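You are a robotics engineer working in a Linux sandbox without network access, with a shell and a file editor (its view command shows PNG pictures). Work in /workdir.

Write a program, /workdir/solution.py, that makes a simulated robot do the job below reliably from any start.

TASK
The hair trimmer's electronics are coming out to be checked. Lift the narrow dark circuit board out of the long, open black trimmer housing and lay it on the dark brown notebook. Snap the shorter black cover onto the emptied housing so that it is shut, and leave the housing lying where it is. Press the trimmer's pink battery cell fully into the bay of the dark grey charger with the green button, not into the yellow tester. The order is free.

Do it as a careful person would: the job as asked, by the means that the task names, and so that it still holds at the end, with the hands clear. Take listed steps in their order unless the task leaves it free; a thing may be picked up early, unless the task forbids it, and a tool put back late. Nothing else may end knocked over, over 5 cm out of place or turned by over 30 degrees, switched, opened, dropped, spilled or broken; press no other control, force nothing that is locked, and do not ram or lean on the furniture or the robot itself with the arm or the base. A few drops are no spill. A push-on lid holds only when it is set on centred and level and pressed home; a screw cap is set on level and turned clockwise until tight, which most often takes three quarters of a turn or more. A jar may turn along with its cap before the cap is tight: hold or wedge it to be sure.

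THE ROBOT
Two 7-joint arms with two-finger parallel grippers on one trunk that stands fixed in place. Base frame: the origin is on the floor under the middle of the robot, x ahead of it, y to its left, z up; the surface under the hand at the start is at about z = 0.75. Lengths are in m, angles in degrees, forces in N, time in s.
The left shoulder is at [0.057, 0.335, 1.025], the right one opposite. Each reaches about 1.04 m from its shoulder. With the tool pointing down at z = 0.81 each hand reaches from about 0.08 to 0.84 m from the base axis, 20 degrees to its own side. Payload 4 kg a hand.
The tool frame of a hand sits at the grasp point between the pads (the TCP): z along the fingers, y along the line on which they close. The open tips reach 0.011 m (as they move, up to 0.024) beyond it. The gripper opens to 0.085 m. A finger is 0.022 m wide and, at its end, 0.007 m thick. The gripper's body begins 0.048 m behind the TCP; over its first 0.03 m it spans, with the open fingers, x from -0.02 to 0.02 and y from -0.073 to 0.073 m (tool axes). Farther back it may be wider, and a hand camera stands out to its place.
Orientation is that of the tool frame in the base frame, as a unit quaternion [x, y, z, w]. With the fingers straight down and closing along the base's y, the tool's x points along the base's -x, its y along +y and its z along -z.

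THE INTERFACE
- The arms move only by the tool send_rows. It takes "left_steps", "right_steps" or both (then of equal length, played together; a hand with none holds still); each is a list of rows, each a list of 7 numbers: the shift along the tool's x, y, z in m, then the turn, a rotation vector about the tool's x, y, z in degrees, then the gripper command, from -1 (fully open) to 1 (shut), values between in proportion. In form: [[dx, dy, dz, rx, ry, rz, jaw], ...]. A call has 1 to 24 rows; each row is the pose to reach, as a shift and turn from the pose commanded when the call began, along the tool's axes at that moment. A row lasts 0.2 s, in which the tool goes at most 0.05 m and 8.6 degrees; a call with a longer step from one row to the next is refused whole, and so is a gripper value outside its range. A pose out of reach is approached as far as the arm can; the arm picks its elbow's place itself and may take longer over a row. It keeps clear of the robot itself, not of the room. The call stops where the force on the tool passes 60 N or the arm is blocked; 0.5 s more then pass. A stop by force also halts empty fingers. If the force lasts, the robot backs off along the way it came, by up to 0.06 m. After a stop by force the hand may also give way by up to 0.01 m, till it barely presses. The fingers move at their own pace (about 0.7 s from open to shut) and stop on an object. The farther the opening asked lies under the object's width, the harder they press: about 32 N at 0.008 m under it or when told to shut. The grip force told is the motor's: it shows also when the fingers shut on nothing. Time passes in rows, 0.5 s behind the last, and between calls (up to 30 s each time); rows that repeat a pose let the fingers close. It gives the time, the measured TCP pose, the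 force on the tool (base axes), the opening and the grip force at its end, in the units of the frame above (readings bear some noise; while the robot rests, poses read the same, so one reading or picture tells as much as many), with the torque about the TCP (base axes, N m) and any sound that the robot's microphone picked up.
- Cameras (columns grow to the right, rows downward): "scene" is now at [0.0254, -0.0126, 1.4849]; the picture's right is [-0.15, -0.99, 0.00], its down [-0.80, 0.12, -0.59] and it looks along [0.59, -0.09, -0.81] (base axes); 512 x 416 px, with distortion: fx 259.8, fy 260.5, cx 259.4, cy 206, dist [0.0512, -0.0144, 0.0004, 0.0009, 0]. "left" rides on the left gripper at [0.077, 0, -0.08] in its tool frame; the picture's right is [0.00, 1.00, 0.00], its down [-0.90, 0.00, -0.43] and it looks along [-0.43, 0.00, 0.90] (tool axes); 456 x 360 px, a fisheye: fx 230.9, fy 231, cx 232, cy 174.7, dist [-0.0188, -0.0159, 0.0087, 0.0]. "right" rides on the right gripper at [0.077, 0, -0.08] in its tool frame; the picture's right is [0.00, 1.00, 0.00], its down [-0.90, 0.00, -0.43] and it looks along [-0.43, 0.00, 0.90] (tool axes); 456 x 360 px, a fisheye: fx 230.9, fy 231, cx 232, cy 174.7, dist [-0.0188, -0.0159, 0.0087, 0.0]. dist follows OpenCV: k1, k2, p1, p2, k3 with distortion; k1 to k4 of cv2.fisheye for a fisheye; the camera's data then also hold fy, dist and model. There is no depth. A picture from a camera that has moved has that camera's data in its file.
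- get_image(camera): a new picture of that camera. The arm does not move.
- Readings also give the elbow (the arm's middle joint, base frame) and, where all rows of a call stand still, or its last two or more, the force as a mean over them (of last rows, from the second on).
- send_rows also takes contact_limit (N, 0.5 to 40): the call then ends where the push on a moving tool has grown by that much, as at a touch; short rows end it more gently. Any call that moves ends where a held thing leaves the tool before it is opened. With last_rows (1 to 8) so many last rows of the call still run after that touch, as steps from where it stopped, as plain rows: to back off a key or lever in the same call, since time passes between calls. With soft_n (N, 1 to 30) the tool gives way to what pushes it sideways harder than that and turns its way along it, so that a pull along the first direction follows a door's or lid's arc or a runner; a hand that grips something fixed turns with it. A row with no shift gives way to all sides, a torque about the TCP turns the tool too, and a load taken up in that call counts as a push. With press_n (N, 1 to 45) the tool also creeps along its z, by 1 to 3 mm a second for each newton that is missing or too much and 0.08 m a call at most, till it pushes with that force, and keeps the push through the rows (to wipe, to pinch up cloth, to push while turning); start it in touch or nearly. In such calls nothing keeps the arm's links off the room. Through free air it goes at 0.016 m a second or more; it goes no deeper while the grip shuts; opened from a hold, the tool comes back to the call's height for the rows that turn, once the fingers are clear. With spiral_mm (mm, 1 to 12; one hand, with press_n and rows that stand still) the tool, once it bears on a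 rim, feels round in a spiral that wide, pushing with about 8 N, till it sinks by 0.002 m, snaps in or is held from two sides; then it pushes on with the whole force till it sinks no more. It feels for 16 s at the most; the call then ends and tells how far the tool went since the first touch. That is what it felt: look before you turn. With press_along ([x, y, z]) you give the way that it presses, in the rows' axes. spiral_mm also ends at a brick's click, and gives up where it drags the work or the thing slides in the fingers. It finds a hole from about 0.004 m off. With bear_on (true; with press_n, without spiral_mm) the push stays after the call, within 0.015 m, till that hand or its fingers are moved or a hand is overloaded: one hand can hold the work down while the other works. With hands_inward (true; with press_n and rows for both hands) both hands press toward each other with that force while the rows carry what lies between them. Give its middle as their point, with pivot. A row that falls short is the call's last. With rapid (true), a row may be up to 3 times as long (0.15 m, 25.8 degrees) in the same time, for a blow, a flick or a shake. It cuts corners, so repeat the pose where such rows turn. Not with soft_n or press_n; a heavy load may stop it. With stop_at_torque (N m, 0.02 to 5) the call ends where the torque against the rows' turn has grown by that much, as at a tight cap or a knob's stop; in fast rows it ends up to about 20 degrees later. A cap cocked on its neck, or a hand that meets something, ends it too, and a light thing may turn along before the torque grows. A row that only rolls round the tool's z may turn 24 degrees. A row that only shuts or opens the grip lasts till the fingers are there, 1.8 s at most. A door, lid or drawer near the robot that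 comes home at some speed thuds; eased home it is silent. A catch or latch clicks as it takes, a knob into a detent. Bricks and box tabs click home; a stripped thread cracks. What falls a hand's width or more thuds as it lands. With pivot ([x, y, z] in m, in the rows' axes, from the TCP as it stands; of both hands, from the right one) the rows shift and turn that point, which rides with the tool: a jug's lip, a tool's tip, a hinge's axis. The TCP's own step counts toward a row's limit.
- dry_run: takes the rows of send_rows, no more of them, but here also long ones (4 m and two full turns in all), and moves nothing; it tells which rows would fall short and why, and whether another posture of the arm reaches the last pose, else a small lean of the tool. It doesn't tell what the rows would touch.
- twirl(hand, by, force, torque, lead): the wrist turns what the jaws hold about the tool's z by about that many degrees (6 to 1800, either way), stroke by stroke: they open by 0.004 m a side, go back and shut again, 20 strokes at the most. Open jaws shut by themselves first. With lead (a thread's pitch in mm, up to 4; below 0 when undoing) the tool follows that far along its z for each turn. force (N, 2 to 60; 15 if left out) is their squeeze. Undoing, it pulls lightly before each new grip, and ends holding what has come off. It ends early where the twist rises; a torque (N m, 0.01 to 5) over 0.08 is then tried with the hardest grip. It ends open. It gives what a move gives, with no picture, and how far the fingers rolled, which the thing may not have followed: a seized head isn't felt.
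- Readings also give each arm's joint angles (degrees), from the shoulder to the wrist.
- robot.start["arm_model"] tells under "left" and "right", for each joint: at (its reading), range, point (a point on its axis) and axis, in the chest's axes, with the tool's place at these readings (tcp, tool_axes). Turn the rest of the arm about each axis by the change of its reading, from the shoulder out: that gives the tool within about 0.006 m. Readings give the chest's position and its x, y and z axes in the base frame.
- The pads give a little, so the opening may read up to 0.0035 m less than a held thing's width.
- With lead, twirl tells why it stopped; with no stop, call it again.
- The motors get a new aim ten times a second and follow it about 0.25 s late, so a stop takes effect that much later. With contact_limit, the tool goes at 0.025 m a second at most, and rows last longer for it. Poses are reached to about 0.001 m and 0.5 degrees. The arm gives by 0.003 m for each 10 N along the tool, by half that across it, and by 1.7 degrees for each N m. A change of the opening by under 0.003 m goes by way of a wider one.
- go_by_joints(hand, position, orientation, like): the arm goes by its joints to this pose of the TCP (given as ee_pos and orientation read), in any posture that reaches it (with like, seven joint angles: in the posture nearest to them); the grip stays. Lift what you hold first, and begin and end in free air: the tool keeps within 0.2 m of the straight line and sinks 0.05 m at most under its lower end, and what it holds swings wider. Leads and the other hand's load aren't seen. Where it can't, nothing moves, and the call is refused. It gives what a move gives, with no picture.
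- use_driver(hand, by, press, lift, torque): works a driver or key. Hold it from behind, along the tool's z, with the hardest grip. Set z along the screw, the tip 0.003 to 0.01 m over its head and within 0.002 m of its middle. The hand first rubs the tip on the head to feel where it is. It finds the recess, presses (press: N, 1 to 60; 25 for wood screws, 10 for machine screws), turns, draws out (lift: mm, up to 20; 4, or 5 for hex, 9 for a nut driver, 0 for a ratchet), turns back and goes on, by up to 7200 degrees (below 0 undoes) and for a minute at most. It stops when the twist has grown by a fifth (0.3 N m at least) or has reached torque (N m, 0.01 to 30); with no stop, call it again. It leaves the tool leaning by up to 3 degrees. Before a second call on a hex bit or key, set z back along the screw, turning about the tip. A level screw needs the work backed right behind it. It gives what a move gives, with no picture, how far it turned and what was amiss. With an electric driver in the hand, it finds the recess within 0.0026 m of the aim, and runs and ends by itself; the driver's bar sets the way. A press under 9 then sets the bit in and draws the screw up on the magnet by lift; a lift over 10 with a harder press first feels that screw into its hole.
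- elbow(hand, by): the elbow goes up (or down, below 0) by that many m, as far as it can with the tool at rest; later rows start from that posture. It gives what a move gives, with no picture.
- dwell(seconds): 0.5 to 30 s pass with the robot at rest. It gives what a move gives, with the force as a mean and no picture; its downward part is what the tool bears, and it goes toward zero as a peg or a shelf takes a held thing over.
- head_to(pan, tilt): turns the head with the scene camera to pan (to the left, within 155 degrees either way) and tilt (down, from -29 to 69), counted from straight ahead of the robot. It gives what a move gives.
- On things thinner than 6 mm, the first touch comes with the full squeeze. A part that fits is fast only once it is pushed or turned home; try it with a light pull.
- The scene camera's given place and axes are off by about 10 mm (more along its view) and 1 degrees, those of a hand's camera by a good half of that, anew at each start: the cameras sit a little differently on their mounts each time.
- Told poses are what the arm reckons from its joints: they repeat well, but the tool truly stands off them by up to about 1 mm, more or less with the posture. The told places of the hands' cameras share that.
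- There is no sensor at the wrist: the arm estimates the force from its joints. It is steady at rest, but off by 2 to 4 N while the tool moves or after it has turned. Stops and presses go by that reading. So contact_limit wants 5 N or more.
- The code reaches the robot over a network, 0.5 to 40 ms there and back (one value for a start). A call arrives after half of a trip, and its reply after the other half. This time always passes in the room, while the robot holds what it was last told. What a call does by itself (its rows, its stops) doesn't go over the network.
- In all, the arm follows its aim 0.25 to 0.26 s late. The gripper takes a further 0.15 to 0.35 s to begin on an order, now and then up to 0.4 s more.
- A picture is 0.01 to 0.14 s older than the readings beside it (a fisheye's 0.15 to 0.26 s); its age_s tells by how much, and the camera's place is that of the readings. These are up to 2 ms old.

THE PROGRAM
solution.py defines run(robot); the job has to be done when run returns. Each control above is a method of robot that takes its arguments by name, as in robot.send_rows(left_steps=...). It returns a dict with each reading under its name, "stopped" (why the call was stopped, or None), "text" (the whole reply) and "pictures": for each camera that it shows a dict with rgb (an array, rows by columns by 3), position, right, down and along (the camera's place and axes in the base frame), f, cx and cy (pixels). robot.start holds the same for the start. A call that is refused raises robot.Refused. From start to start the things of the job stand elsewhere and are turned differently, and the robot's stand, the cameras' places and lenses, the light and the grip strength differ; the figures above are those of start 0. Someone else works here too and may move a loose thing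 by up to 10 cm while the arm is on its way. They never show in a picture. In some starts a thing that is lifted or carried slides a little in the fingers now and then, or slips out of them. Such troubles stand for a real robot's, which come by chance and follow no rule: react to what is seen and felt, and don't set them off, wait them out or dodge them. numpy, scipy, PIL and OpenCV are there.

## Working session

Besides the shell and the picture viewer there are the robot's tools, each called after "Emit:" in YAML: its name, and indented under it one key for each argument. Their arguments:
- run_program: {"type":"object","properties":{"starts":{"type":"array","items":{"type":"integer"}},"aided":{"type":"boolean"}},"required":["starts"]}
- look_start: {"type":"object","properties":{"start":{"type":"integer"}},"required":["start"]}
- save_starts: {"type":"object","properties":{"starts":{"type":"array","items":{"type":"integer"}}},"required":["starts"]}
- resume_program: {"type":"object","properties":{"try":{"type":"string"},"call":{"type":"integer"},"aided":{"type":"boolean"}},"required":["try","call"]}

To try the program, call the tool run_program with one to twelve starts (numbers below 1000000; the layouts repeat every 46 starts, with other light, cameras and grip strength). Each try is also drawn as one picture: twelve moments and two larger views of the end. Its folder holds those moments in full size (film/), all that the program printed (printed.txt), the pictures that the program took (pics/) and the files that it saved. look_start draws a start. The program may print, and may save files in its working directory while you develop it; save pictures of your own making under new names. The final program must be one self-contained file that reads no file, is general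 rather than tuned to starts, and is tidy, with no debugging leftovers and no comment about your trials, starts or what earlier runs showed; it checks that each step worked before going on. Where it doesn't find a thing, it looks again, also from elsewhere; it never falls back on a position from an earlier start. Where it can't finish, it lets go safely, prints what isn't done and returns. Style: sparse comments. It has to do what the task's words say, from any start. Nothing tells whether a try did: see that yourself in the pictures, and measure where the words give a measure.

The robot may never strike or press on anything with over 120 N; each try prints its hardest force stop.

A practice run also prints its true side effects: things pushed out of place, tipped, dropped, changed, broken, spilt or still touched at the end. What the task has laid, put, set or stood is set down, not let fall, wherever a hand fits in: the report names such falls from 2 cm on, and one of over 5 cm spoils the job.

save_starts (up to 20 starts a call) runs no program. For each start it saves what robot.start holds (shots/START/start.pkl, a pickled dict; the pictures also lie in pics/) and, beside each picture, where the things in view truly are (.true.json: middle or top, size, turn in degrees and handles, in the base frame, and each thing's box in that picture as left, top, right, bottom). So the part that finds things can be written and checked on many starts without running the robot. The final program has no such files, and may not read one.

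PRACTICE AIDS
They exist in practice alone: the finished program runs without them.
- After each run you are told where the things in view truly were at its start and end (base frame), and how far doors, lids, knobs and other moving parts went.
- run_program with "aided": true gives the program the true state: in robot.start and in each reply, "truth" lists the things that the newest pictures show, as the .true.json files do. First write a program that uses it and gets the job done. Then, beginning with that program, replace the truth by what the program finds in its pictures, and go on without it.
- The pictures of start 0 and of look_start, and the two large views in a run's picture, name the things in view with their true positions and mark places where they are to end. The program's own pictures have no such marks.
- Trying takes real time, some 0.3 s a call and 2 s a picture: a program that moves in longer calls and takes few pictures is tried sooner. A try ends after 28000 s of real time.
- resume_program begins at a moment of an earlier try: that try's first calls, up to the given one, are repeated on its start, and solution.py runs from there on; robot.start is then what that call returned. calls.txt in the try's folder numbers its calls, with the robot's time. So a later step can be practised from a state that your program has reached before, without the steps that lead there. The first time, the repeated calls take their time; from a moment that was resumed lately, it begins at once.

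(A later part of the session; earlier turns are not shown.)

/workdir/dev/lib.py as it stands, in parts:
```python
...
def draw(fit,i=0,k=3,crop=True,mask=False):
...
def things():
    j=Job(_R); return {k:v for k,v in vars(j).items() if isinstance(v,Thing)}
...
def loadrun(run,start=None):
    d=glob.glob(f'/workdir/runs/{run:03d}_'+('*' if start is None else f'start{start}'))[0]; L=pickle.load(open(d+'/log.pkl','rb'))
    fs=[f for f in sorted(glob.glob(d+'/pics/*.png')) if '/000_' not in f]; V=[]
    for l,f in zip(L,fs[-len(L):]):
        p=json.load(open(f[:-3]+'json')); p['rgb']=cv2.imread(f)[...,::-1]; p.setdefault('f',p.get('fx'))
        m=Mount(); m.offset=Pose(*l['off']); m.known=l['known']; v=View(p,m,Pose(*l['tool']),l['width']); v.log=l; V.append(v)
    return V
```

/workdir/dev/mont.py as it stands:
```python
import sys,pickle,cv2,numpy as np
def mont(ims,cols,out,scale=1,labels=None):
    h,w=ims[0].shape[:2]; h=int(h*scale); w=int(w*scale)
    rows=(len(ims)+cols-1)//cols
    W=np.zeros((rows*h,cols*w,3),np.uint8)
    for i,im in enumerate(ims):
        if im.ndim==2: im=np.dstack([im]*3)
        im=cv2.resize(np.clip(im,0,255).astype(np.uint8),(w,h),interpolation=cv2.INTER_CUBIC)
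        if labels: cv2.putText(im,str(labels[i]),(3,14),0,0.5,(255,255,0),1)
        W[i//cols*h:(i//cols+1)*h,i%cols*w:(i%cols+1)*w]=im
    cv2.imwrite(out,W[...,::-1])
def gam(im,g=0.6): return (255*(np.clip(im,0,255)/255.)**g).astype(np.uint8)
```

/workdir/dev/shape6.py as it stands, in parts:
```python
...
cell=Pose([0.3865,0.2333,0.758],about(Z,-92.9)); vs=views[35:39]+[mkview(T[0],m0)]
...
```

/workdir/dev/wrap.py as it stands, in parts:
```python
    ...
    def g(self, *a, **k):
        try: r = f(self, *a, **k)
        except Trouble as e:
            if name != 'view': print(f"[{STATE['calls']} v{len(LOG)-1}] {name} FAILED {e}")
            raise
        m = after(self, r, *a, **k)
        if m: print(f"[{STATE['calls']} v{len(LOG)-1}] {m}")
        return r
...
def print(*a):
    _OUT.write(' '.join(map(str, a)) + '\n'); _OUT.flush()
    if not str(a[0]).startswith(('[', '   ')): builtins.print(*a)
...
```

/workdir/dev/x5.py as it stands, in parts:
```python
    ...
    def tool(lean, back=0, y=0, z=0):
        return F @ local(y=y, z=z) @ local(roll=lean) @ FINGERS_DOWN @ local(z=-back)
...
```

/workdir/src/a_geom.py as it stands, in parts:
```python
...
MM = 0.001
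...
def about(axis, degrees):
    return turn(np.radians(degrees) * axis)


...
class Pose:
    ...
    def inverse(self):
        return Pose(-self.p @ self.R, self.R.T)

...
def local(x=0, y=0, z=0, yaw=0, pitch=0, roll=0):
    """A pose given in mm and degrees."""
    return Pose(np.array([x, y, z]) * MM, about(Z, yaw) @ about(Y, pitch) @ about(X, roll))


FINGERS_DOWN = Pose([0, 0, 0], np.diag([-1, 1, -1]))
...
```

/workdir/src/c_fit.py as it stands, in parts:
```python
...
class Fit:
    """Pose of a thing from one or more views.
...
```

```bash
cd /workdir; cat src/a_geom.py src/b_vision.py src/c_fit.py; cat dev/wrap.py; cat dev/drop.py; cat dev/x8.py
```

```text
"""Board onto the notebook, cover onto the housing, cell into the charger."""
import contextlib
import itertools

import cv2
import numpy as np
from scipy.spatial.transform import Rotation

MM = 0.001
TABLE = 0.75
X, Y, Z = np.eye(3)


class Trouble(Exception):
    """A step did not work out; it may be tried again."""


class OutOfReach(Trouble):
    """The arm does not get to a pose."""


class Blocked(OutOfReach):
    """The hand has met something on its way."""


# ---------------------------------------------------------------- geometry

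def turn(vector):
    return Rotation.from_rotvec(vector).as_matrix()


def about(axis, degrees):
    return turn(np.radians(degrees) * axis)


def turn_of(matrix):
    return Rotation.from_matrix(matrix).as_rotvec()


def unit(v):
    return v / (np.linalg.norm(v, axis=-1, keepdims=True) + 1e-12)


def wrap(degrees):
    return (degrees + 180) % 360 - 180


class Pose:
    def __init__(self, p, R=np.eye(3)):
        self.p, self.R = np.array(p, float), np.array(R, float)

    def __matmul__(self, other):
        return Pose(self(other.p), self.R @ other.R)

    def __call__(self, points):
        return np.asarray(points) @ self.R.T + self.p

    def inverse(self):
        return Pose(-self.p @ self.R, self.R.T)

    def shifted(self, by):
        return Pose(self.p + by, self.R)

    def gap(self, other):
        """Distance (m) and angle (degrees) to another pose."""
        return np.linalg.norm(self.p - other.p), np.degrees(np.linalg.norm(turn_of(self.R.T @ other.R)))

    @property
    def yaw(self):
        R = self.R
        if R[2, 2] < 0:
            R = R * [-1, 1, -1]
        return np.degrees(np.arctan2(R[1, 0] - R[0, 1], R[0, 0] + R[1, 1]))

    @property
    def tilt(self):
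        return np.degrees(np.arccos(min(1, abs(self.R[2, 2]))))


def local(x=0, y=0, z=0, yaw=0, pitch=0, roll=0):
    """A pose given in mm and degrees."""
    return Pose(np.array([x, y, z]) * MM, about(Z, yaw) @ about(Y, pitch) @ about(X, roll))


FINGERS_DOWN = Pose([0, 0, 0], np.diag([-1, 1, -1]))


def tip_reach(width):
    """How far the finger tips stand beyond the TCP at this opening."""
    sine = 0.643 - (0.085 - width) / 0.114
    return 0.011 + 0.057 * (np.sqrt(1 - sine ** 2) - 0.766)


# ---------------------------------------------------------------- pictures

class Mount:
    """How a hand camera really sits, against what the robot tells."""

    def __init__(self):
        self.offset = Pose([0, 0, 0])
        self.known = False


def layers_of(rgb):
    red, green, blue = rgb.transpose(2, 0, 1)
    grey = 0.3 * red + 0.5 * green + 0.2 * blue
    return {"dark": -np.maximum(grey, 0.95 * blue), "light": grey, "pink": np.maximum((red + blue) / 2 - green, -15),
            "green": green - (red + blue) / 2, "warm": red - blue}


def details(grey, fine, coarse):
    """What stands out between two scales (pixels), alike in light and shade."""
    grey = np.log(np.float32(grey) + 0.1)
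    return cv2.GaussianBlur(grey, (0, 0), fine) - cv2.GaussianBlur(grey, (0, 0), coarse)


class View:
    def __init__(self, picture, mount, tool, opening):
        self.rgb = picture["rgb"].astype(np.float32)
        self.layers = layers_of(self.rgb)
        self.mount, self.tool, self.opening = mount, tool, opening
        u, _, vt = np.linalg.svd(np.array([picture["right"], picture["down"], picture["along"]], float).T)
        self.told = Pose(picture["position"], u @ vt)
        self.focal = np.array([picture["f"], picture.get("fy", picture["f"])])
        self.centre = np.array([picture["cx"], picture["cy"]])
        self.lens = np.append(np.asarray(picture["dist"])[3::-1], 1)
        self.clear = self.clear_of_fingers()
        self.brightness = np.percentile(self.layers["light"][self.clear > 0], 75) + 1

    @property
    def camera(self):
        return self.told @ self.mount.offset

    def pixels(self, seen):
        radius = np.hypot(seen[..., 0], seen[..., 1]) + 1e-12
        angle = np.arctan2(radius, seen[..., 2])
        scale = angle * np.polyval(self.lens, np.minimum(angle, 1.3) ** 2) / radius
        return seen[..., :2] * scale[..., None] * self.focal + self.centre

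    def project(self, points):
        return self.pixels(self.camera.inverse()(points))

    def clear_of_fingers(self):
        mask = np.zeros(self.rgb.shape[:2], np.uint8)
        cv2.circle(mask, tuple(int(c) for c in self.centre), int(self.focal[0]), 1, -1)
        mask[:3] = mask[-25:] = mask[:, :3] = mask[:, -3:] = 0
        inner, tip = self.opening / 2 / MM, tip_reach(self.opening) / MM
        pad = [(11.5, inner, tip), (11.5, inner + 8, tip), (7.5, inner + 15, tip - 8),
               (11.5, inner, tip - 38), (7.5, inner + 15, tip - 38)]
        links = [(20, inner + 3, tip - 40), (20, inner + 16, tip - 38), (14, inner + 34, tip - 46),
                 (20, 10, -58), (14, 65, -58)]
        for part in (pad, links):
            for side in (1, -1):
                corners = np.array([(s * x, side * y, z) for x, y, z in part for s in (1, -1)]) * MM
                outline = cv2.convexHull(self.project(self.tool(corners)).astype(np.int32))
                cv2.fillConvexPoly(mask, outline, 0)
        size = 5 if self.mount.known else 31
        return cv2.erode(mask, np.ones((size, size), np.uint8)).astype(np.float32)

    def hide(self, corners):
        outline = cv2.convexHull(self.project(corners).astype(np.int32))
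        cv2.fillConvexPoly(self.clear, outline, 0)
        cv2.polylines(self.clear, [outline], True, 0, 7)

    def sample(self, image, pixels):
        pixels = pixels.astype(np.float32)
        return cv2.remap(image, pixels[..., 0], pixels[..., 1], cv2.INTER_LINEAR)

    def patch(self, pose, xs, ys):
        """Colours, and whether they are in sight, on a grid (mm) in the xy plane of pose."""
        grid = np.stack([*np.meshgrid(xs, ys), np.zeros((len(ys), len(xs)))], -1) * MM
        pixels = self.project(pose(grid))
        return self.sample(self.rgb, pixels), self.sample(self.clear, pixels) > 0.99


# ---------------------------------------------------------------- outlines of the things (mm)

class Edge:
    """Points of an outline, with the thing to their left; layer is what is high on the thing's side."""

    def __init__(self, points, layer="dark", shown=None, outward=None):
        points = np.asarray(points, float)
        self.points, self.layer, self.shown = points * MM, layer, shown
        self.along = unit(np.gradient(points, axis=0))
        self.outward = np.cross(self.along, Z) if outward is None else np.broadcast_to(outward, points.shape)

    def visible(self, eye):
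        # A wall's upper edge stands against the ground when seen from behind, its lower edge from the front.
        facing = np.sum(unit(eye - self.points) * self.outward, axis=1)
        return {None: facing < 2, "upper": facing < 0.03, "lower": facing > 0.12}[self.shown]


def line(start, end, step=2.0, **options):
    count = max(3, int(np.linalg.norm(np.subtract(end, start)) / step) + 1)
    return Edge(np.linspace(start, end, count), **options)


def circle(x, y, z, radius, count=20, gap=0.3, **options):
    a = np.linspace(gap, 2 * np.pi - gap, count)
    return Edge(np.c_[x + radius * np.cos(a), y + radius * np.sin(a), np.full(count, z)], **options)


def rectangle(x0, x1, y0, y1, z, corner=1.0, **options):
    points = np.array([(x0, y0, z), (x1, y0, z), (x1, y1, z), (x0, y1, z)], float)
    return [line(a + corner * unit(b - a), b - corner * unit(b - a), **options)
            for a, b in zip(points, np.roll(points, -1, axis=0))]


def flank(x0, x1, half_width, z, **options):
    """One of a thing's long sides: the right one if x0 < x1."""
    x = np.linspace(x0, x1, int(abs(x1 - x0) / 2.5))
    return Edge(np.c_[x, np.sign(x0 - x1) * np.polyval(half_width, x), np.full(len(x), z)], **options)


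def red_wire(start, end):
    aside = 1.05 * np.cross(unit(np.subtract(end, start)), Z)
    return [line(start + aside, end + aside, 1.5, layer="pink"), line(end - aside, start - aside, 1.5, layer="pink")]


def cell_outline(eye):
    facing, edges = np.arctan2(eye[2], eye[1]), []
    for side in (1, -1):
        a = facing + side * np.arccos(min(1, 7 * MM / np.hypot(eye[1], eye[2])))
        out = np.array([0, np.cos(a), np.sin(a)])
        edges.append(line(6.8 * out - 19 * X, 6.8 * out + 19 * X, layer="pink", outward=out))
        # The sleeve ends at the outline, or at the metal where the end face is in sight.
        a, radius = facing + np.linspace(-1, 1, 10), 5.4 if side * eye[0] > 22 * MM else 6.6
        edges.append(Edge(np.c_[np.full(10, side * 21.15), radius * np.cos(a), radius * np.sin(a)], "pink",
                          outward=side * X))
    return edges


def charger_back(eye):
    # Seen at a slant, a far rim is hidden by its bevel.
    return [rim if (rim.points[0] - eye) @ rim.outward[0] < 0.45 * eye[2] else bevel
            for rim, bevel in zip(CHARGER_RIM, CHARGER_BEVEL)]


HOUSING_WIDTH, COVER_WIDTH = (-4e-5, -0.0255, 16.13), (2.4e-5, -0.0193, 15.5)
HOUSING_OUTLINE = [flank(-63, -19, HOUSING_WIDTH, 14, shown="upper"), flank(24, 63, HOUSING_WIDTH, 14, shown="upper"),
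                   flank(63, -63, HOUSING_WIDTH, 14, shown="upper"),
                   line((66, -12, 14), (66, 12, 14), shown="upper"),
                   line((-66, 11, 6.2), (-66, -11, 6.2), shown="upper"),
                   *rectangle(-66, 66, -13.8, 13.8, 0.5, 4, shown="lower")]
COVER_MARKS = [circle(-28.65, 1.43, 12.5, 4.83, gap=0.9, layer="light"),
               *rectangle(-23, 4, -2.3, 3.3, 12, layer="light")[:3]]
COVER_OUTLINE = [flank(-42, 41, COVER_WIDTH, 7.85, shown="upper"), flank(41, -42, COVER_WIDTH, 7.85, shown="upper"),
                 line((44, -10, 10.7), (44, 10, 10.7), shown="upper"), COVER_MARKS[0]]
COVER_REST = [line((-43.6, 11, 11.2), (-43.6, -11, 11.2), shown="upper"),
              *rectangle(-43.4, 43.4, -14.3, 14.3, -1.3, 4, shown="lower")]
CHARGER_RIM = rectangle(-51.45, 51.45, -37.44, 37.44, -2.07, 9, shown="upper")
CHARGER_BEVEL = rectangle(-49.7, 49.7, -35.8, 35.8, 1.6, 7, shown="upper")
CHARGER_OUTLINE = [*rectangle(-9.86, 33.89, -21, -3.3, 0), circle(-30.05, -12.2, 1.47, 6, layer="green"), *CHARGER_RIM]
NOTEBOOK_OUTLINE = [*rectangle(-52.5, 52.5, -74, 74, 11, 4, shown="upper"),
                    *rectangle(-52.5, 52.5, -74, 74, 0, 4, shown="lower")]
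BOARD_OUTLINE = [*rectangle(-9.4, 9.9, -12.4, -7.7, 3.8, layer="light"),
                 *rectangle(26, 33.2, -11.6, -4.4, 4, layer="light"),
                 circle(-29.7, -4.6, 1.3, 1.6, 6, layer="warm"), circle(-29.7, -9.8, 1.3, 1.6, 6, layer="warm"),
                 *red_wire((-37, -3.15, 4), (-32, -4.4, 3)), *red_wire((27, 1.4, 9.2), (32, 0.2, 9.2)),
                 *red_wire((35.5, 3, 13.1), (38.8, 8, 13.1))]
BOARD_BACK = rectangle(-35.4, 35.4, -11.6, 11.6, 0)


# ---------------------------------------------------------------- fitting outlines to pictures

def trace(view, pose, model, reach):
    """Looks for each edge of the model within reach (pixels) of where the pose puts it."""
    eye = pose.inverse()(view.camera.p)
    steps = np.arange(-reach - 3, reach + 6.01, 0.5)
    found = [np.zeros((0, 10))]
    for number, edge in enumerate(model(eye) if callable(model) else model):
        at = view.project(pose(edge.points))
        keep = edge.visible(eye) & (view.sample(view.clear, at[None])[0] > 0.99)
        if not keep.any():
            continue
        points, at = edge.points[keep], at[keep]
        along = unit(view.project(pose(points + 1e-4 * edge.along[keep])) - at)
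        normal = along[:, ::-1] * [1, -1]
        outward = view.project(pose(points + 1e-4 * edge.outward[keep])) - at
        normal *= np.sign(np.sum(normal * outward, axis=1))[:, None]
        probes = at[:, None] + steps[:, None] * normal[:, None]
        profile = sum(view.sample(view.layers[edge.layer], probes + s * along[:, None]) for s in (-1, 0, 1)) / 3
        profile = cv2.GaussianBlur(profile, (7, 1), 1.0)
        fall = np.roll(profile, 1, 1) - np.roll(profile, -1, 1)
        peak = (fall >= np.roll(fall, 1, 1)) & (fall > np.roll(fall, -1, 1)) & (np.abs(steps) <= reach)
        score = fall * peak * np.exp(-0.5 * (steps / reach) ** 2)
        if edge.layer == "dark":
            score /= 20 - profile
        rows, best = np.arange(len(points)), np.clip(score.argmax(axis=1), 5, len(steps) - 12)
        a, b, c = (fall[rows, best + k] for k in (-1, 0, 1))
        offset = steps[best] + np.clip(0.25 * (a - c) / np.minimum(a - 2 * b + c, -1e-6), -0.5, 0.5)
        sharp = (b > 3) & (score.max(axis=1) > 0)
        # Edges on the ground blur into the shadow.
        weight = sharp * np.clip((b - 2) / 6, 0, 1) * (0.1 if edge.shown == "lower" else 1)
        leeway = sharp * (2.0 if edge.shown == "lower" else 0.9)
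        if edge.layer == "dark":
            # A gleaming rim makes a double step, whose darker half lies inside the true outline.
            inner, near, far = (profile[rows, best + k] for k in (-5, 5, 11))
            weight *= 0.15 + 0.85 * np.exp(-((near - far) / (0.25 * np.abs(inner - near) + 3)) ** 2)
        found.append(np.c_[points, at + offset[:, None] * normal, normal, weight, leeway, np.full(len(b), number)])
    return np.vstack(found)


class Fit:
    """Pose of a thing from one or more views.

    spread: how far the pose may leave the guess, in mm and degrees along and about the axes of frame.
    """

    def __init__(self, views, model, guess, spread, frame=None, reaches=(8, 5, 3, 2)):
        self.views, self.model, self.guess = views, model, guess
        self.frame = np.eye(3) if frame is None else frame
        self.spread = np.r_[np.array(spread[:3]) * MM, np.radians(spread[3:])] + 1e-7
        self.pose, self.swell = guess, 0.0
        self.shifts = np.zeros((len(views), 3))
        self.refine(reaches)

    def refine(self, reaches, calibrate=False):
        for reach in reaches:
            self.traces = [trace(view, self.pose.shifted(shift), self.model, reach)
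                           for view, shift in zip(self.views, self.shifts)]
            self.solve([max(0.35, reach * k) for k in (0.5, 0.3, 0.2, 0.15)], calibrate)

    def solve(self, scales, calibrate=False):
        # Unknowns: the pose, the camera's mount, a swelling of all outlines, and a small shift of each view.
        count, mount = len(self.views), self.views[0].mount
        loose = np.r_[[0.008] * 3, [0.02] * 3] if calibrate else np.full(6, 1e-8)
        spread = np.r_[self.spread, loose, 0.15, np.full(3 * count, 0.5 * MM if count > 1 else 1e-8)]
        for scale in scales:
            now = np.r_[(self.pose.p - self.guess.p) @ self.frame, turn_of(self.pose.R @ self.guess.R.T) @ self.frame,
                        mount.offset.p * calibrate, turn_of(mount.offset.R) * calibrate, self.swell,
                        self.shifts.ravel()]
            normal, gradient = np.eye(len(now)), now / spread
            self.misses = []
            for i, (view, found) in enumerate(zip(self.views, self.traces)):
                camera, arms = view.camera, found[:, :3] @ self.pose.R.T
                seen = camera.inverse()(arms + self.pose.p + self.shifts[i])
                at = view.pixels(seen)
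                miss = np.sum((at - found[:, 3:5]) * found[:, 5:7], axis=1) + self.swell
                slope = np.stack([np.sum((view.pixels(seen + 1e-6 * axis) - at) * found[:, 5:7], axis=1) * 1e6
                                  for axis in np.eye(3)], axis=1)
                push = slope @ camera.R.T
                rows = np.zeros((len(found), len(now)))
                rows[:, :13] = np.c_[push @ self.frame, np.cross(arms, push) @ self.frame, -slope @ mount.offset.R.T,
                                     np.cross(slope, seen) @ mount.offset.R.T, np.ones(len(found))]
                rows[:, 13 + 3 * i:16 + 3 * i] = push
                rows *= spread
                weight = found[:, 7] / (1 + (miss / scale) ** 2) ** 2 / scale ** 2
                normal += rows.T @ (rows * weight[:, None])
                gradient = gradient + rows.T @ (weight * miss)
                self.misses.append(miss)
            step = -np.linalg.solve(normal, gradient) * spread
            self.pose = Pose(self.pose.p + self.frame @ step[:3], turn(self.frame @ step[3:6]) @ self.pose.R)
            if calibrate:
                mount.offset = Pose(mount.offset.p + step[6:9], turn(step[9:12]) @ mount.offset.R)
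            self.swell += step[12]
            self.shifts += step[13:].reshape(-1, 3)

    @property
    def matches(self):
        """For each view, how much of the edges in sight was found in its place."""
        shares = []
        for found, miss in zip(self.traces, self.misses):
            edge = found[:, 9].astype(int)
            weight = np.bincount(edge)[edge] ** -0.5
            shares.append(np.sum(weight * (np.abs(miss) < found[:, 8])) / max(weight.sum(), 9))
        return np.array(shares)

    @property
    def match(self):
        return self.matches.mean()




# ---- dev logging
import pickle, time as _time
LOG = []
def _ps(P): return f"({P.p[0]*1000:.1f} {P.p[1]*1000:.1f} {P.p[2]*1000:.1f}) y{P.yaw:.1f} t{P.tilt:.1f}"
def _rel(P): return f"({P.p[0]*1000:.1f} {P.p[1]*1000:.1f} {P.p[2]*1000:.1f}) r{np.degrees(turn_of(P.R)).round(1).tolist()}"
STATE = dict(calls=0, t=0)
def _hook(cls, name, after):
    f = getattr(cls, name)
    def g(self, *a, **k):
        try: r = f(self, *a, **k)
        except Trouble as e:
            if name != 'view': print(f"[{STATE['calls']} v{len(LOG)-1}] {name} FAILED {e}")
            raise
        m = after(self, r, *a, **k)
        if m: print(f"[{STATE['calls']} v{len(LOG)-1}] {m}")
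        return r
    setattr(cls, name, g)
def _read(self, r, reply):
    STATE['calls'] += 1; STATE['t'] = reply.get('time')
    j = STATE.get('j'+self.name, np.array([self.joints] * 2)); STATE['j'+self.name] = np.array([np.minimum(j[0], self.joints), np.maximum(j[1], self.joints)])
    odd = [l for l in reply['text'].splitlines() if 'heard' in l or 'reach' in l or 'itself' in l]
    if reply.get('stopped') or odd: return f"   {self.name} stopped={reply.get('stopped')} {[o[:150] for o in odd]} at {_ps(self.pose)} j {self.joints.round().tolist()}"
_hook(Hand, 'read', _read)
def _view(self, v):
    STATE['calls'] += 1
    LOG.append(dict(hand=self.name, tool=(v.tool.p, v.tool.R), width=v.opening, off=(self.mount.offset.p, self.mount.offset.R), known=self.mount.known, load=self.load.name if self.load else None))
    if self.load: return f"   grip {self.load.name} {_rel(Pose(self.grip.p, FINGERS_DOWN.R @ self.grip.R))} m{STATE.get('gm', 0):.2f} w{self.width}"
_hook(Hand, 'view', _view)
_hook(Job, 'confirm', lambda s, r, h, t, g, *a: g and f"confirm {t.name} {r} from {_ps(g)} -> {_ps(t.pose) if r else ''} {STATE.get('like')}")
def _sight(s, r, v): STATE['like'] = [round(float(l), 2) for l, p in r[:3]]
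_hook(Thing, 'sightings', _sight)
def _fit(s, r, *a, **k): STATE['fit'] = r; STATE['fits'] = STATE.get('fits', [])[-12:] + [r]
_hook(Thing, 'fit', _fit)
def _settled(s, r, *a):
    f = [f for f in STATE['fits'] if f.pose is s.pose][-1]
    return f"   settle {s.name} {_ps(s.pose)} m{f.matches.round(2).tolist()} sh{np.abs(f.shifts).max()*1000:.2f}"
_hook(Thing, 'settle', _settled)
_hook(Thing, 'still_there', lambda s, r, *a: None if r else f"still_there {s.name} NO {_ps(STATE['fit'].pose)} m{STATE['fit'].match:.2f}")
_hook(Fit, 'refine', lambda s, r, *a, **k: STATE.update(cal=s) if k.get('calibrate') else None)
_hook(Job, 'calibrate', lambda s, r, h: f"calibrate {h.name} {_rel(h.mount.offset)} housing {_ps(s.housing.pose)} m{STATE['cal'].matches.round(2).tolist()} sh{np.abs(STATE['cal'].shifts).max()*1000:.2f} sw{STATE['cal'].swell:.2f}")
_hook(Job, 'pick', lambda s, r, h, t, *a: f"pick {t.name} w{h.width} j {h.joints.round().tolist()}")
_hook(Hand, 'press', lambda s, r, *a, **k: f"press short {r:.1f} heard '{s.heard}' {STATE.pop('trace', '')}")
_hook(Hand, 'unwind', lambda s, r: f"unwind {s.name} {s.joints.tolist()}")
_hook(Hand, 'park', lambda s, r: f"   park {s.name} range {STATE.get('j'+s.name).round().tolist()}")
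_hook(Hand, 'lay_down', lambda s, r, g: f"lay_down goal {_ps(g)}")
def _send(s, r, path, touching=False, **k):
    if touching and len(path) == 2: STATE['trace'] = STATE.get('trace', '') + f" {s.pose.p[2]*1000:.1f}:{s.force[2]:.0f}"
_hook(Hand, 'send', _send)
_mg = Hand.measure_grip
def _mg2(self, view):
    _mg(self, view); STATE['gm'] = Fit([view], self.load.held_outline, self.pose @ self.grip, [1e-3] * 6, None, (2,)).match
Hand.measure_grip = _mg2
_mf = misfit
def misfit(thing, seat):
    r = _mf(thing, seat)
    if r[0] < 15: print(f"   misfit {thing.name} {r[0]:.1f} {r[1]:.1f} {_rel(seat.inverse() @ thing.pose)}")
    return r
import builtins
_OUT = open('log.txt', 'w')
def print(*a):
    _OUT.write(' '.join(map(str, a)) + '\n'); _OUT.flush()
    if not str(a[0]).startswith(('[', '   ')): builtins.print(*a)
_run = run
def run(robot):
    try: _run(robot)
    finally: pickle.dump(LOG, open('log.pkl', 'wb'))

# ---- practice only: lets go of each carried thing once, to exercise the recovery
DROP_SEED, DROP_WHAT = 0, ('cell', 'board', 'cover')
class _Dropper:
    def __init__(s, robot):
        s._r = robot; s.done = set(); s.hand = None
        s.rng = np.random.default_rng(int(robot.start['pictures']['scene']['rgb'].sum()) + DROP_SEED)
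    def __getattr__(s, k): return getattr(s._r, k)
    def send_rows(s, **kw):
        h = s.hand
        if h is None or not h.load or h.load.name in s.done: return s._r.send_rows(**kw)
        key = h.name + '_steps'; rows = kw[key]
        left = [np.linalg.norm((h.aim(r[:3]) - s.goal.p)[:2]) for r in rows]
        ks = [i for i, d in enumerate(left) if d <= s.at + 1e-4]
        if not ks: return s._r.send_rows(**kw)
        k = ks[0]; s.done.add(h.load.name); rows = [list(r) for r in rows[:k + 2]]
        for r in rows[max(0, k - 2):]: r[6] = max(-1, 1 - 2 * (h.held_width + 0.005) / 0.085)
        rows += [rows[-1]] * 2
        s._r.send_rows(**{key: rows[:24]}); print(f"[{STATE['calls']}] DROP {h.load.name} {s.at*1000:.0f} mm before the goal")
        r = dict(s._r.send_rows(**{key: [[0] * 6 + [1]] * 3})); r['stopped'] = 'the held thing left the tool'; STATE['calls'] += 1
        return r
_mv = Hand.move
def _mv2(self, goal, *a, **k):
    d = np.linalg.norm((goal.p - self.aim.p)[:2]); R = self.robot
    if self.load and d > 0.06 and self.load.name in DROP_WHAT:
        R.hand, R.goal, R.at = self, goal, R.rng.uniform(0, min(d, 0.1) if R.rng.random() < 0.7 else d)
    try: return _mv(self, goal, *a, **k)
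    finally: R.hand = None
Hand.move = _mv2
_run2 = run
def run(robot): _run2(_Dropper(robot))

def _run(robot):
    job = Job(robot); h = job.left; h.opening = 0.0; ch = job.charger
    h.mount.offset = Pose([0.0007758636373813626, 1.296728738686915e-05, 0.0009260396668425161], [[0.9999749878641025, 0.00037813884139887, 0.007062623960254911], [-0.0003490928530300181, 0.9999914789425389, -0.004113414213672515], [-0.0070641192209152754, 0.0041108458168490365, 0.9999665990253386]]); h.mount.known = True
    h.load, h.held_width, h.source = job.cell, 0.0137, local()
    h.grip = Pose(np.array([0.2, -0.8, 21.0]) * MM, FINGERS_DOWN.R @ about(Z, 180))
    ch.pose = Pose([0.6076, 0.3619, 0.7764], about(Z, -71.9)); ch.pose = ch.pose
    job.examine(h, ch, h.pose.yaw)
    out = []
    for dx, dy in OFFS:
        goal = job.bring(h, ch, BAY @ local(dx, dy), [0.016, 0.016], 0.0015); before = ch.pose
        free = h.force; h.move(goal @ local(z=-12), 0.004, touching=True); tr = []
        for depth in np.arange(-10.5, 3, 1.5):
            h.move(goal @ local(z=depth), touching=True)
            tr.append((h.pose.p[2] * 1000, (h.force - free)[2]))
            if tr[-1][0] < 810.7 or tr[-1][1] > 12: break
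        f = ch.fit([h.view()], before); d = (before @ BAY).inverse() @ f.pose @ BAY
        builtins.print(f"off {dx} {dy} peak {max(t[1] for t in tr):.1f} at {max(tr, key=lambda t: t[1])[0]:.1f} end {tr[-1][0]:.1f} moved {d.p[0]*1000:.1f} {d.p[1]*1000:.1f} yaw {d.yaw:.1f} m {f.match:.2f}")
        h.withdraw(14)
OFFS = [(x, y) for x in (-1.2, -0.6, 0, 0.6, 1.2) for y in (0, 1, -1)]
```

```bash
cd /workdir; grep -h "grip cell" runs/0[3-5]*/log.txt | sed 's/.* m\([0-9.]*\) w.*/\1/' | sort -n | awk '{a[NR]=$1} END{print NR, a[1],a[2],a[3],a[4],a[5],a[6],a[8],a[10],a[15],a[20],a[int(NR/10)],a[int(NR/2)]}'; grep "grip cell" runs/0[3-5]*/log.txt | awk '{m=$(NF-1); sub("m","",m); if (m<0.62) print}' | cut -c1-170 | head -20; echo; grep -l "left the tool" runs/0[4-5]*/log.txt | head -30; ls runs/050_start1029; head -5 runs/050_start1029/calls.txt
```

```text
180 0.07 0.10 0.11 0.21 0.22 0.24 0.38 0.54 0.62 0.78 0.72 1.00
runs/033_start140/log.txt:[88 v17]    grip cell (-0.1 0.0 20.4) r[0.2, -0.3, 0.1] m0.10 w0.014
runs/033_start140/log.txt:[94 v19]    grip cell (0.9 -0.6 20.1) r[0.2, -0.6, 0.1] m0.58 w0.014
runs/037_start267/log.txt:[134 v25]    grip cell (0.4 0.0 20.5) r[-0.2, -0.1, 0.3] m0.25 w0.0137
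runs/037_start273/log.txt:[123 v23]    grip cell (-0.2 0.0 20.8) r[0.3, -0.3, -179.6] m0.24 w0.0137
runs/037_start273/log.txt:[126 v24]    grip cell (-0.2 0.0 20.8) r[0.3, -0.3, -179.6] m0.21 w0.0137
runs/038_start277/log.txt:[123 v23]    grip cell (-0.3 0.0 20.5) r[0.2, 0.1, 179.9] m0.22 w0.0137
runs/038_start277/log.txt:[126 v24]    grip cell (-1.3 0.4 20.5) r[0.4, 0.1, 179.8] m0.60 w0.0137
runs/038_start278/log.txt:[142 v27]    grip cell (0.3 -0.5 20.1) r[0.1, 0.1, 179.9] m0.61 w0.0139
runs/045_start51/log.txt:[285 v46]    grip cell (2.5 -0.0 20.7) r[-0.3, 0.1, 180.0] m0.50 w0.014
runs/051_start1029/log.txt:[150 v27]    grip cell (-0.3 0.0 20.6) r[-0.4, 0.0, 179.7] m0.07 w0.014
runs/051_start1029/log.txt:[153 v28]    grip cell (-0.3 0.0 20.6) r[-0.4, 0.0, 179.7] m0.11 w0.014
runs/056_start1029/log.txt:[6 v0]    grip cell (-0.0 -0.5 21.0) r[-0.1, -0.0, 180.0] m0.54 w0.0137
runs/056_start1029/log.txt:[48 v10]    grip cell (-0.1 -0.3 21.0) r[-0.8, 0.0, 179.9] m0.58 w0.0137
runs/056_start1029/log.txt:[77 v17]    grip cell (1.0 -0.7 21.3) r[0.6, 0.0, 179.9] m0.38 w0.0123

runs/041_start5/log.txt
runs/045_start5/log.txt
runs/046_start143/log.txt
runs/046_start5/log.txt
runs/047_start1014/log.txt
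runs/047_start1016/log.txt
runs/047_start1017/log.txt
runs/055_start1025/log.txt
runs/056_start1029/log.txt
calls.txt
film
film.png
pics
printed.txt
solution.py
1 0.9 s send_rows
2 3.6 s send_rows
3 4.6 s send_rows
4 6.7 s send_rows
5 7.4 s send_rows
```

```bash
cd /workdir; for r in 033_start140 037_start267 037_start273 038_start277 045_start51; do echo == $r; grep -E "grip cell|press short|misfit cell|Setback|pick cell" runs/$r/log.txt | cut -c1-210 | head -12; done; cat dev/sv2.py
```

```text
== 033_start140
[83 v16] pick cell w0.014 j7 -20.6
[88 v17]    grip cell (-0.1 0.0 20.4) r[0.2, -0.3, 0.1] m0.10 w0.014
[91 v18]    grip cell (0.7 -0.4 20.2) r[0.2, -0.5, 0.1] m0.80 w0.014
[94 v19]    grip cell (0.9 -0.6 20.1) r[0.2, -0.6, 0.1] m0.58 w0.014
[109 v19] press short 1.8 heard ''  814.0:0 812.9:1 812.6:3 812.4:6 808.9:2 807.3:3 805.8:2 804.9:4 804.8:5 804.7:8 804.7:10 804.6:14 804.6:15 804.5:19
[131 v20] press short -2.3 heard ''  819.4:1 818.4:1 817.2:1 815.2:1 814.3:0 812.5:1 812.1:2 811.4:5 811.3:6 811.3:10 811.3:11 811.2:15 811.2:16 811.2:20
   misfit cell 0.9 0.2 (0.0 -0.8 -0.1) r[0.0, -0.1, -0.3]
[283 v47] press short 0.6 heard 'heard: snap'  791.7:-1 790.6:2 790.0:4 789.8:6 789.7:8 788.5:10 788.4:12 788.1:16 788.1:18
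== 037_start267
[82 v16] pick cell w0.0141 j [33.0, 41.0, 9.0, 98.0, -8.0, 41.0, 46.0]
Setback: the cell slipped out of the fingers.
[130 v24] pick cell w0.0137 j [3.0, 48.0, 9.0, 81.0, -8.0, 51.0, 92.0]
[134 v25]    grip cell (0.4 0.0 20.5) r[-0.2, -0.1, 0.3] m0.25 w0.0137
[137 v26]    grip cell (0.9 -0.6 20.3) r[-0.2, -0.1, 0.4] m1.00 w0.0137
[154 v26] press short 1.3 heard ''  814.0:1 813.6:2 813.2:4 810.3:1 809.3:0 807.1:0 806.1:2 805.5:5 805.3:12 805.5:6 805.4:10 805.2:12 805.2:12 805.3:8 805.1:20
[172 v27] press short -2.7 heard ''  821.0:-0 819.8:0 817.7:0 816.8:0 814.6:1 814.1:2 813.8:4 812.3:5 812.2:4 812.0:19 812.3:4
   misfit cell 0.8 0.4 (-0.2 -0.7 0.4) r[0.0, 0.1, -0.1]
Setback: the fingers missed the board.
Setback: the board slipped out of the fingers.
Setback: the cover slipped out of the fingers.
Setback: the cover slipped out of the fingers.
== 037_start273
[74 v14] pick cell w0.014 j [46.0, 54.0, -2.0, 68.0, 2.0, 58.0, 48.0]
Setback: the cell slipped out of the fingers.
[120 v22] pick cell w0.0137 j [17.0, 49.0, 0.0, 74.0, -0.0, 62.0, 61.0]
[123 v23]    grip cell (-0.2 0.0 20.8) r[0.3, -0.3, -179.6] m0.24 w0.0137
[126 v24]    grip cell (-0.2 0.0 20.8) r[0.3, -0.3, -179.6] m0.21 w0.0137
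[142 v24] press short 1.3 heard ''  813.2:3 812.3:1 811.7:3 811.3:5 807.4:1 806.1:0 804.5:2 804.2:4 804.1:6 804.0:10 804.0:11 804.0:13 804.1:17 804.1:17
[164 v25] press short -2.0 heard ''  819.8:1 817.7:1 816.5:2 815.3:0 813.1:2 812.7:3 811.0:1 810.9:3 810.8:5 810.8:10 810.8:11 810.7:15 810.7:17 811.0:20
   misfit cell 0.4 0.9 (-0.1 0.3 0.9) r[0.0, -0.1, -0.0]
Setback: the board slipped out of the fingers.
Setback: the cover slipped out of the fingers.
[386 v62] press short 0.4 heard 'heard: snap'  792.9:0 792.0:-1 791.1:2 790.9:4 790.8:6 790.6:7 789.9:11 789.8:13 789.7:16 789.7:18
== 038_start277
[78 v15] pick cell w0.0141 j [30.0, 26.0, 8.0, 135.0, -9.0, 19.0, 120.0]
Setback: the cell slipped out of the fingers.
[119 v22] pick cell w0.0137 j [32.0, 29.0, 15.0, 129.0, -16.0, 24.0, 111.0]
[123 v23]    grip cell (-0.3 0.0 20.5) r[0.2, 0.1, 179.9] m0.22 w0.0137
[126 v24]    grip cell (-1.3 0.4 20.5) r[0.4, 0.1, 179.8] m0.60 w0.0137
[142 v24] press short 0.5 heard ''  814.1:1 812.3:3 812.3:5 811.9:6 807.3:1 807.2:3 805.0:4 804.1:5 803.9:8 803.8:10 803.7:12 803.7:15 803.7:16 803.6:21
[164 v25] press short -2.8 heard ''  819.6:3 818.4:3 816.4:3 815.2:3 814.0:2 812.2:2 812.0:4 810.9:5 810.7:8 810.7:10 810.6:13 810.5:14 810.5:18 810.5:20
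   misfit cell 1.3 0.1 (-0.0 -1.3 0.0) r[0.0, 0.2, 0.1]
== 045_start51
[92 v19] pick cell w0.014 j [53.0, 48.0, 43.0, 98.0, -40.0, 51.0, -10.0]
[97 v20]    grip cell (-0.4 0.1 20.4) r[0.0, -0.3, -180.0] m0.86 w0.014
[148 v25] press short -6.8 heard ''  809.0:2 807.8:1 807.1:2 805.3:3 803.9:2 800.4:0 799.2:2 797.5:2 796.2:2 794.2:1 793.4:2 790.9:0 790.7:1 790.1:3 789.6:4 789.1:6 788.9:7 788.7:10
[187 v29] press short -1.7 heard ''  815.8:-2 813.6:-2 812.7:-2 811.8:-3 810.2:-2 809.2:-1 808.9:2 808.9:3 808.7:5 808.7:6 808.6:7 808.5:9 808.5:11 808.4:14 808.5:15 808.5:16 808.3:20
Setback: the cell is not up in the bay.
[280 v45] pick cell w0.014 j [15.0, 72.0, 55.0, 39.0, -52.0, 83.0, -0.0]
[285 v46]    grip cell (2.5 -0.0 20.7) r[-0.3, 0.1, 180.0] m0.50 w0.014
[330 v51] press short 6.3 heard ''  806.7:-2 805.3:-2 803.1:-2 801.9:-2 800.9:-2 800.6:1 800.1:3 800.0:3 800.0:6 800.1:7 800.0:9 799.9:11
[368 v56] press short -8.2 heard ''  819.9:0 817.9:0 816.8:1 815.5:0 814.6:2 813.2:3 812.8:5 809.5:1 808.6:0 808.1:1 807.3:3 807.1:4 806.9:5 806.8:7 807.3:4
from lib import *
ims=[];names=[]
for a in sys.argv[2:]:
    s,i=a.split(':'); V=loadrun(int(sys.argv[1]),int(s)); ims.append(gam(V[int(i)].rgb,0.7)); names.append(a)
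mont(ims,2,'a.png',1.3,names)
```

```bash
cd /workdir; grep -h -A3 "left the tool" runs/04[5-7]*/log.txt runs/055*/log.txt | cut -c1-260 | head -60
```

```text
[216 v34]    left stopped=stopped in row 2 (left hand): the held thing left the tool; the commanded pose is now the measured one [] at (756.3 368.0 819.2) y-155.2 t16.1 j [-2.0, 60.0, 19.0, 53.0, -35.0, 65.0, 0.0]
[216 v34] send FAILED the overturned charger slipped out of the fingers
Setback: the overturned charger slipped out of the fingers.
[217 v34]    park right range [[-31.0, 1.0, -35.0, 66.0, 0.0, 74.0, 141.0], [6.0, 35.0, -21.0, 105.0, 19.0, 86.0, 146.0]]
--
[220 v37]    left stopped=stopped in row 7 (left hand): the held thing left the tool; the commanded pose is now the measured one [] at (756.5 366.1 812.3) y-146.0 t1.6 j [15.0, 77.0, 80.0, 40.0, -74.0, 92.0, -10.0]
[220 v37] send FAILED the overturned charger slipped out of the fingers
Setback: the overturned charger slipped out of the fingers.
[221 v37]    park right range [[-32.0, 1.0, -36.0, 68.0, 0.0, 74.0, 142.0], [3.0, 34.0, -22.0, 105.0, 19.0, 85.0, 146.0]]
--
[123 v23]    left stopped=stopped in row 2 (left hand): the held thing left the tool; the commanded pose is now the measured one [] at (777.9 450.4 808.1) y-141.7 t17.4 j [2.0, 70.0, 54.0, 49.0, -68.0, 76.0, 2.0]
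[123 v23] send FAILED the overturned charger slipped out of the fingers
Setback: the overturned charger slipped out of the fingers.
[124 v23]    park right range [[-31.0, 1.0, -35.0, 66.0, 0.0, 74.0, 141.0], [6.0, 35.0, -21.0, 105.0, 19.0, 86.0, 146.0]]
--
[207 v34]    right stopped=stopped in row 16 (right hand): the held thing left the tool; the commanded pose is now the measured one [] at (341.5 -239.6 802.1) y-30.2 t0.4 j [-0.0, 28.0, -23.0, 133.0, 27.0, 24.0, 105.0]
[207 v34] send FAILED the board slipped out of the fingers
Setback: the board slipped out of the fingers.
[208 v34]    park left range [[-11.0, 0.0, -41.0, 63.0, -45.0, 17.0, -84.0], [86.0, 54.0, 55.0, 134.0, 29.0, 86.0, 157.0]]
--
[328 v55]    left stopped=stopped in row 8 (left hand): the held thing left the tool; the commanded pose is now the measured one [] at (369.3 20.8 799.6) y90.3 t0.2 j [52.0, 37.0, 11.0, 107.0, -11.0, 37.0, 55.0]
[328 v55] send FAILED the cover slipped out of the fingers
Setback: the cover slipped out of the fingers.
[329 v55]    park right range [[-65.0, 1.0, -62.0, 73.0, -12.0, 17.0, -99.0], [71.0, 50.0, 18.0, 138.0, 45.0, 88.0, 150.0]]
--
[279 v47]    right stopped=stopped in row 2 (left hand): the held thing left the tool; the commanded pose is now the measured one [] at (359.6 -379.4 1049.8) y-43.5 t0.3 j [-6.0, 0.0, 4.0, 106.0, 0.0, 74.0, 146.0]
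[279 v47]    park right range [[-7.0, -1.0, -21.0, 66.0, -33.0, 18.0, -69.0], [88.0, 47.0, 52.0, 133.0, 15.0, 85.0, 151.0]]
[279 v47] unwind left [33.8, 30.2, 10.1, 124.7, -21.6, 25.2, 84.0]
[285 v48] confirm cover True from (370.5 150.0 754.5) y90.4 t5.0 -> (373.4 150.6 754.1) y92.2 t2.8 [1.2, 1.2, 1.2]
--
[391 v62]    right stopped=stopped in row 17 (right hand): the held thing left the tool; the commanded pose is now the measured one [] at (415.4 -273.7 804.7) y-31.8 t0.3 j [-9.0, 32.0, -25.0, 121.0, 26.0, 31.0, 114.0]
[391 v62] send FAILED the board slipped out of the fingers
Setback: the board slipped out of the fingers.
[392 v62]    park left range [[-14.0, -3.0, -17.0, 1.0, -128.0, 18.0, -175.0], [91.0, 84.0, 127.0, 127.0, 13.0, 115.0, 172.0]]
--
146.9 [0.6016, 0.4122, 0.8279] 0.0 stopped in row 3 (left hand): the held thing left the tool; the commanded pose is now the measured one [([0.253, 0.472, 0.753], 81.0, 100)]
[8 v-1]    left stopped=stopped in row 3 (left hand): the held thing left the tool; the commanded pose is now the measured one [] at (601.6 412.2 827.9) y-140.2 t0.4 j [18.0, 53.0, 52.0, 83.0, -44.0, 66.0, 1.0]
148.0 [0.6015, 0.4122, 0.828] 0.0 None [([-0.061, 0.498, 0.007], 54.0, 99)]
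149.0 [0.6015, 0.4122, 0.8279] 0.0 None [([-0.172, 0.578, 0.007], 54.0, 65)]
150.1 [0.6015, 0.4122, 0.8279] 0.0 None [([-0.234, 0.622, 0.007], 54.0, 166)]
```

```bash
cd /workdir/dev; cat > sv3.py <<'E'
from lib import *
ims=[];names=[]
for a in sys.argv[1:]:
    r,s,i=a.split(':'); V=loadrun(int(r),int(s)); ims.append(gam(V[int(i)].rgb,0.7)); names.append(a)
mont(ims,3,'a.png',1.0,names)
E
python sv3.py 37:267:25 37:273:23 37:273:24 38:277:23 33:140:17 51:1029:27
```

```text
(no output)
```

View /workdir/dev/a.png

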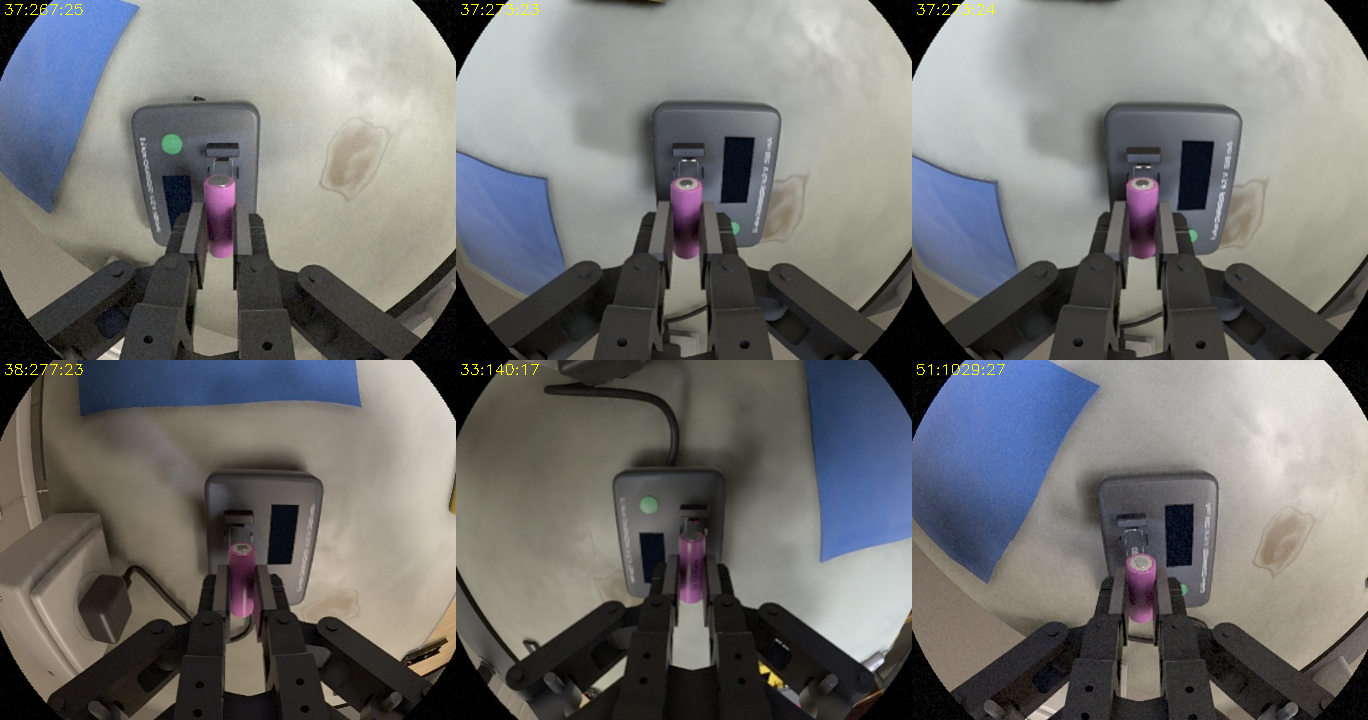

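```bash
cd /workdir/dev; cat lib.py | head -70
```

```text
import sys,glob,pickle,json
sys.path.insert(0,'/workdir/dev')
from mont import *
exec(compile(''.join(open(f).read() for f in sorted(glob.glob('/workdir/src/*.py'))),'sol','exec'))
def save(im,p): cv2.imwrite(p,np.ascontiguousarray(im[...,::-1]))
def mkview(pic,mount): return View(pic,mount,Pose(pic['p'],pic['R']),pic['width'])
def mount0():
    he,D,pts=pickle.load(open('/workdir/dev/cal7.pkl','rb')); m=Mount(); m.offset=Pose(he[:3],turn(he[3:6])); m.known=True; return m
def draw(fit,i=0,k=3,crop=True,mask=False):
    v=fit.views[i]; im=cv2.resize(gam(v.rgb*((0.6+0.4*v.clear[...,None]) if mask else 1),0.55),None,fx=k,fy=k,interpolation=cv2.INTER_CUBIC); t=fit.traces[i]
    if not len(t): return im
    at=v.project(fit.pose(t[:,:3])+fit.shifts[i])
    for a,f,m in zip(at,t,fit.misses[i]):
        cv2.circle(im,tuple(((a+.5)*k*4-2).astype(int)),5,(0,255,0) if abs(m)<f[8] else (255,0,0),-1,cv2.LINE_AA,2)
    if crop:
        c=((at.min(0)+at.max(0))/2*k).astype(int); h=int(np.ptp(at,axis=0).max()*k/2+15*k)
        im=np.pad(im,((h,h),(h,h),(0,0)))[max(c[1],0):max(c[1],0)+2*h,max(c[0],0):max(c[0],0)+2*h]; im=cv2.resize(im,(440,440),interpolation=cv2.INTER_AREA)
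    return im
def ps(P): return f"{np.round(P.p*1000,2).tolist()} yaw {P.yaw:.2f} tilt {P.tilt:.2f}"
class _R:
    start={h+k:v for h in('left','right') for k,v in {'_ee_pos':[0,0,0],'_orientation':[0,1,0,0],'_force':[0,0,0],'_grip_width':.085,'_joint angles':[0]*7}.items()}|{'text':''}
def things():
    j=Job(_R); return {k:v for k,v in vars(j).items() if isinstance(v,Thing)}
TN=dict(housing='trimmer housing',cover='trimmer cover',cell='battery cell',charger='cell charger',notebook='dark notebook',board='circuit board')
def loadrun(run,start=None):
    d=glob.glob(f'/workdir/runs/{run:03d}_'+('*' if start is None else f'start{start}'))[0]; L=pickle.load(open(d+'/log.pkl','rb'))
    fs=[f for f in sorted(glob.glob(d+'/pics/*.png')) if '/000_' not in f]; V=[]
    for l,f in zip(L,fs[-len(L):]):
        p=json.load(open(f[:-3]+'json')); p['rgb']=cv2.imread(f)[...,::-1]; p.setdefault('f',p.get('fx'))
        m=Mount(); m.offset=Pose(*l['off']); m.known=l['known']; v=View(p,m,Pose(*l['tool']),l['width']); v.log=l; V.append(v)
    return V
```

```bash
cd /workdir/dev; cat > g1.py <<'E'
from lib import *
T=things(); cell=T['cell']; ims=[];names=[]
for r,s,i,z,yaw in [(37,267,25,20.5,0),(37,273,23,20.8,180),(37,273,24,20.8,180),(38,277,23,20.5,180),(33,140,17,20.4,0),(51,1029,27,20.6,180)]:
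    v=loadrun(r,s)[i]
    grip=Pose(np.array([0,0,z])*MM,FINGERS_DOWN.R@about(Z,yaw))
    out=[]
    for slide,re in [(0,(3,2,2))]+[(k,(6,4,3,2)) for k in range(-20,21,4)]:
        f=Fit([v],cell.held_outline,v.tool@local(x=slide)@grip,cell.play,v.tool.R,re); out.append(f)
    print(r,s,i,[round(f.match,2) for f in out])
    f=max(out,key=lambda f:f.match); g=v.tool.inverse()@f.pose; print('   ',g.p*1000,len(f.traces[0]),np.bincount(f.traces[0][:,9].astype(int)))
    ims.append(draw(f,mask=True)); names.append(f'{s} {f.match:.2f}')
mont(ims,3,'a.png',1.0,names)
E
python g1.py
```

```text
37 267 25 [np.float64(0.38), np.float64(0.0), np.float64(0.0), np.float64(0.0), np.float64(0.0), np.float64(0.38), np.float64(0.42), np.float64(0.43), np.float64(0.15), np.float64(0.0), np.float64(0.0), np.float64(0.0)]
    [ 0.92647873 -0.11051798 20.51706179] 25 [ 3  9  3 10]
37 273 23 [np.float64(0.24), np.float64(0.0), np.float64(0.0), np.float64(0.0), np.float64(0.0), np.float64(0.35), np.float64(0.31), np.float64(0.11), np.float64(0.18), np.float64(0.0), np.float64(0.0), np.float64(0.0)]
    [-1.15786177 -0.07258796 21.13518675] 24 [ 2 10  2 10]
37 273 24 [np.float64(0.24), np.float64(0.0), np.float64(0.0), np.float64(0.0), np.float64(0.0), np.float64(0.24), np.float64(0.24), np.float64(0.06), np.float64(0.15), np.float64(0.0), np.float64(0.0), np.float64(0.0)]
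    [-0.296018   -0.03938659 20.96022869] 24 [ 2 10  2 10]
38 277 23 [np.float64(0.42), np.float64(0.0), np.float64(0.0), np.float64(0.0), np.float64(0.0), np.float64(0.42), np.float64(0.42), np.float64(0.13), np.float64(0.07), np.float64(0.06), np.float64(0.06), np.float64(0.0)]
    [-1.36277134  0.25760803 20.55664469] 22 [ 1 10  1 10]
33 140 17 [np.float64(0.45), np.float64(0.0), np.float64(0.0), np.float64(0.0), np.float64(0.0), np.float64(0.47), np.float64(0.47), np.float64(0.47), np.float64(0.0), np.float64(0.03), np.float64(0.0), np.float64(0.0)]
    [ 1.05574527 -0.23034576 20.45099554] 25 [ 3 10  2 10]
51 1029 27 [np.float64(0.15), np.float64(0.0), np.float64(0.0), np.float64(0.32), np.float64(0.35), np.float64(0.35), np.float64(0.18), np.float64(0.22), np.float64(0.0), np.float64(0.0), np.float64(0.0), np.float64(0.08)]
    [-3.2687477  -0.21273105 20.6001473 ] 20 [ 0 10  0 10]
```

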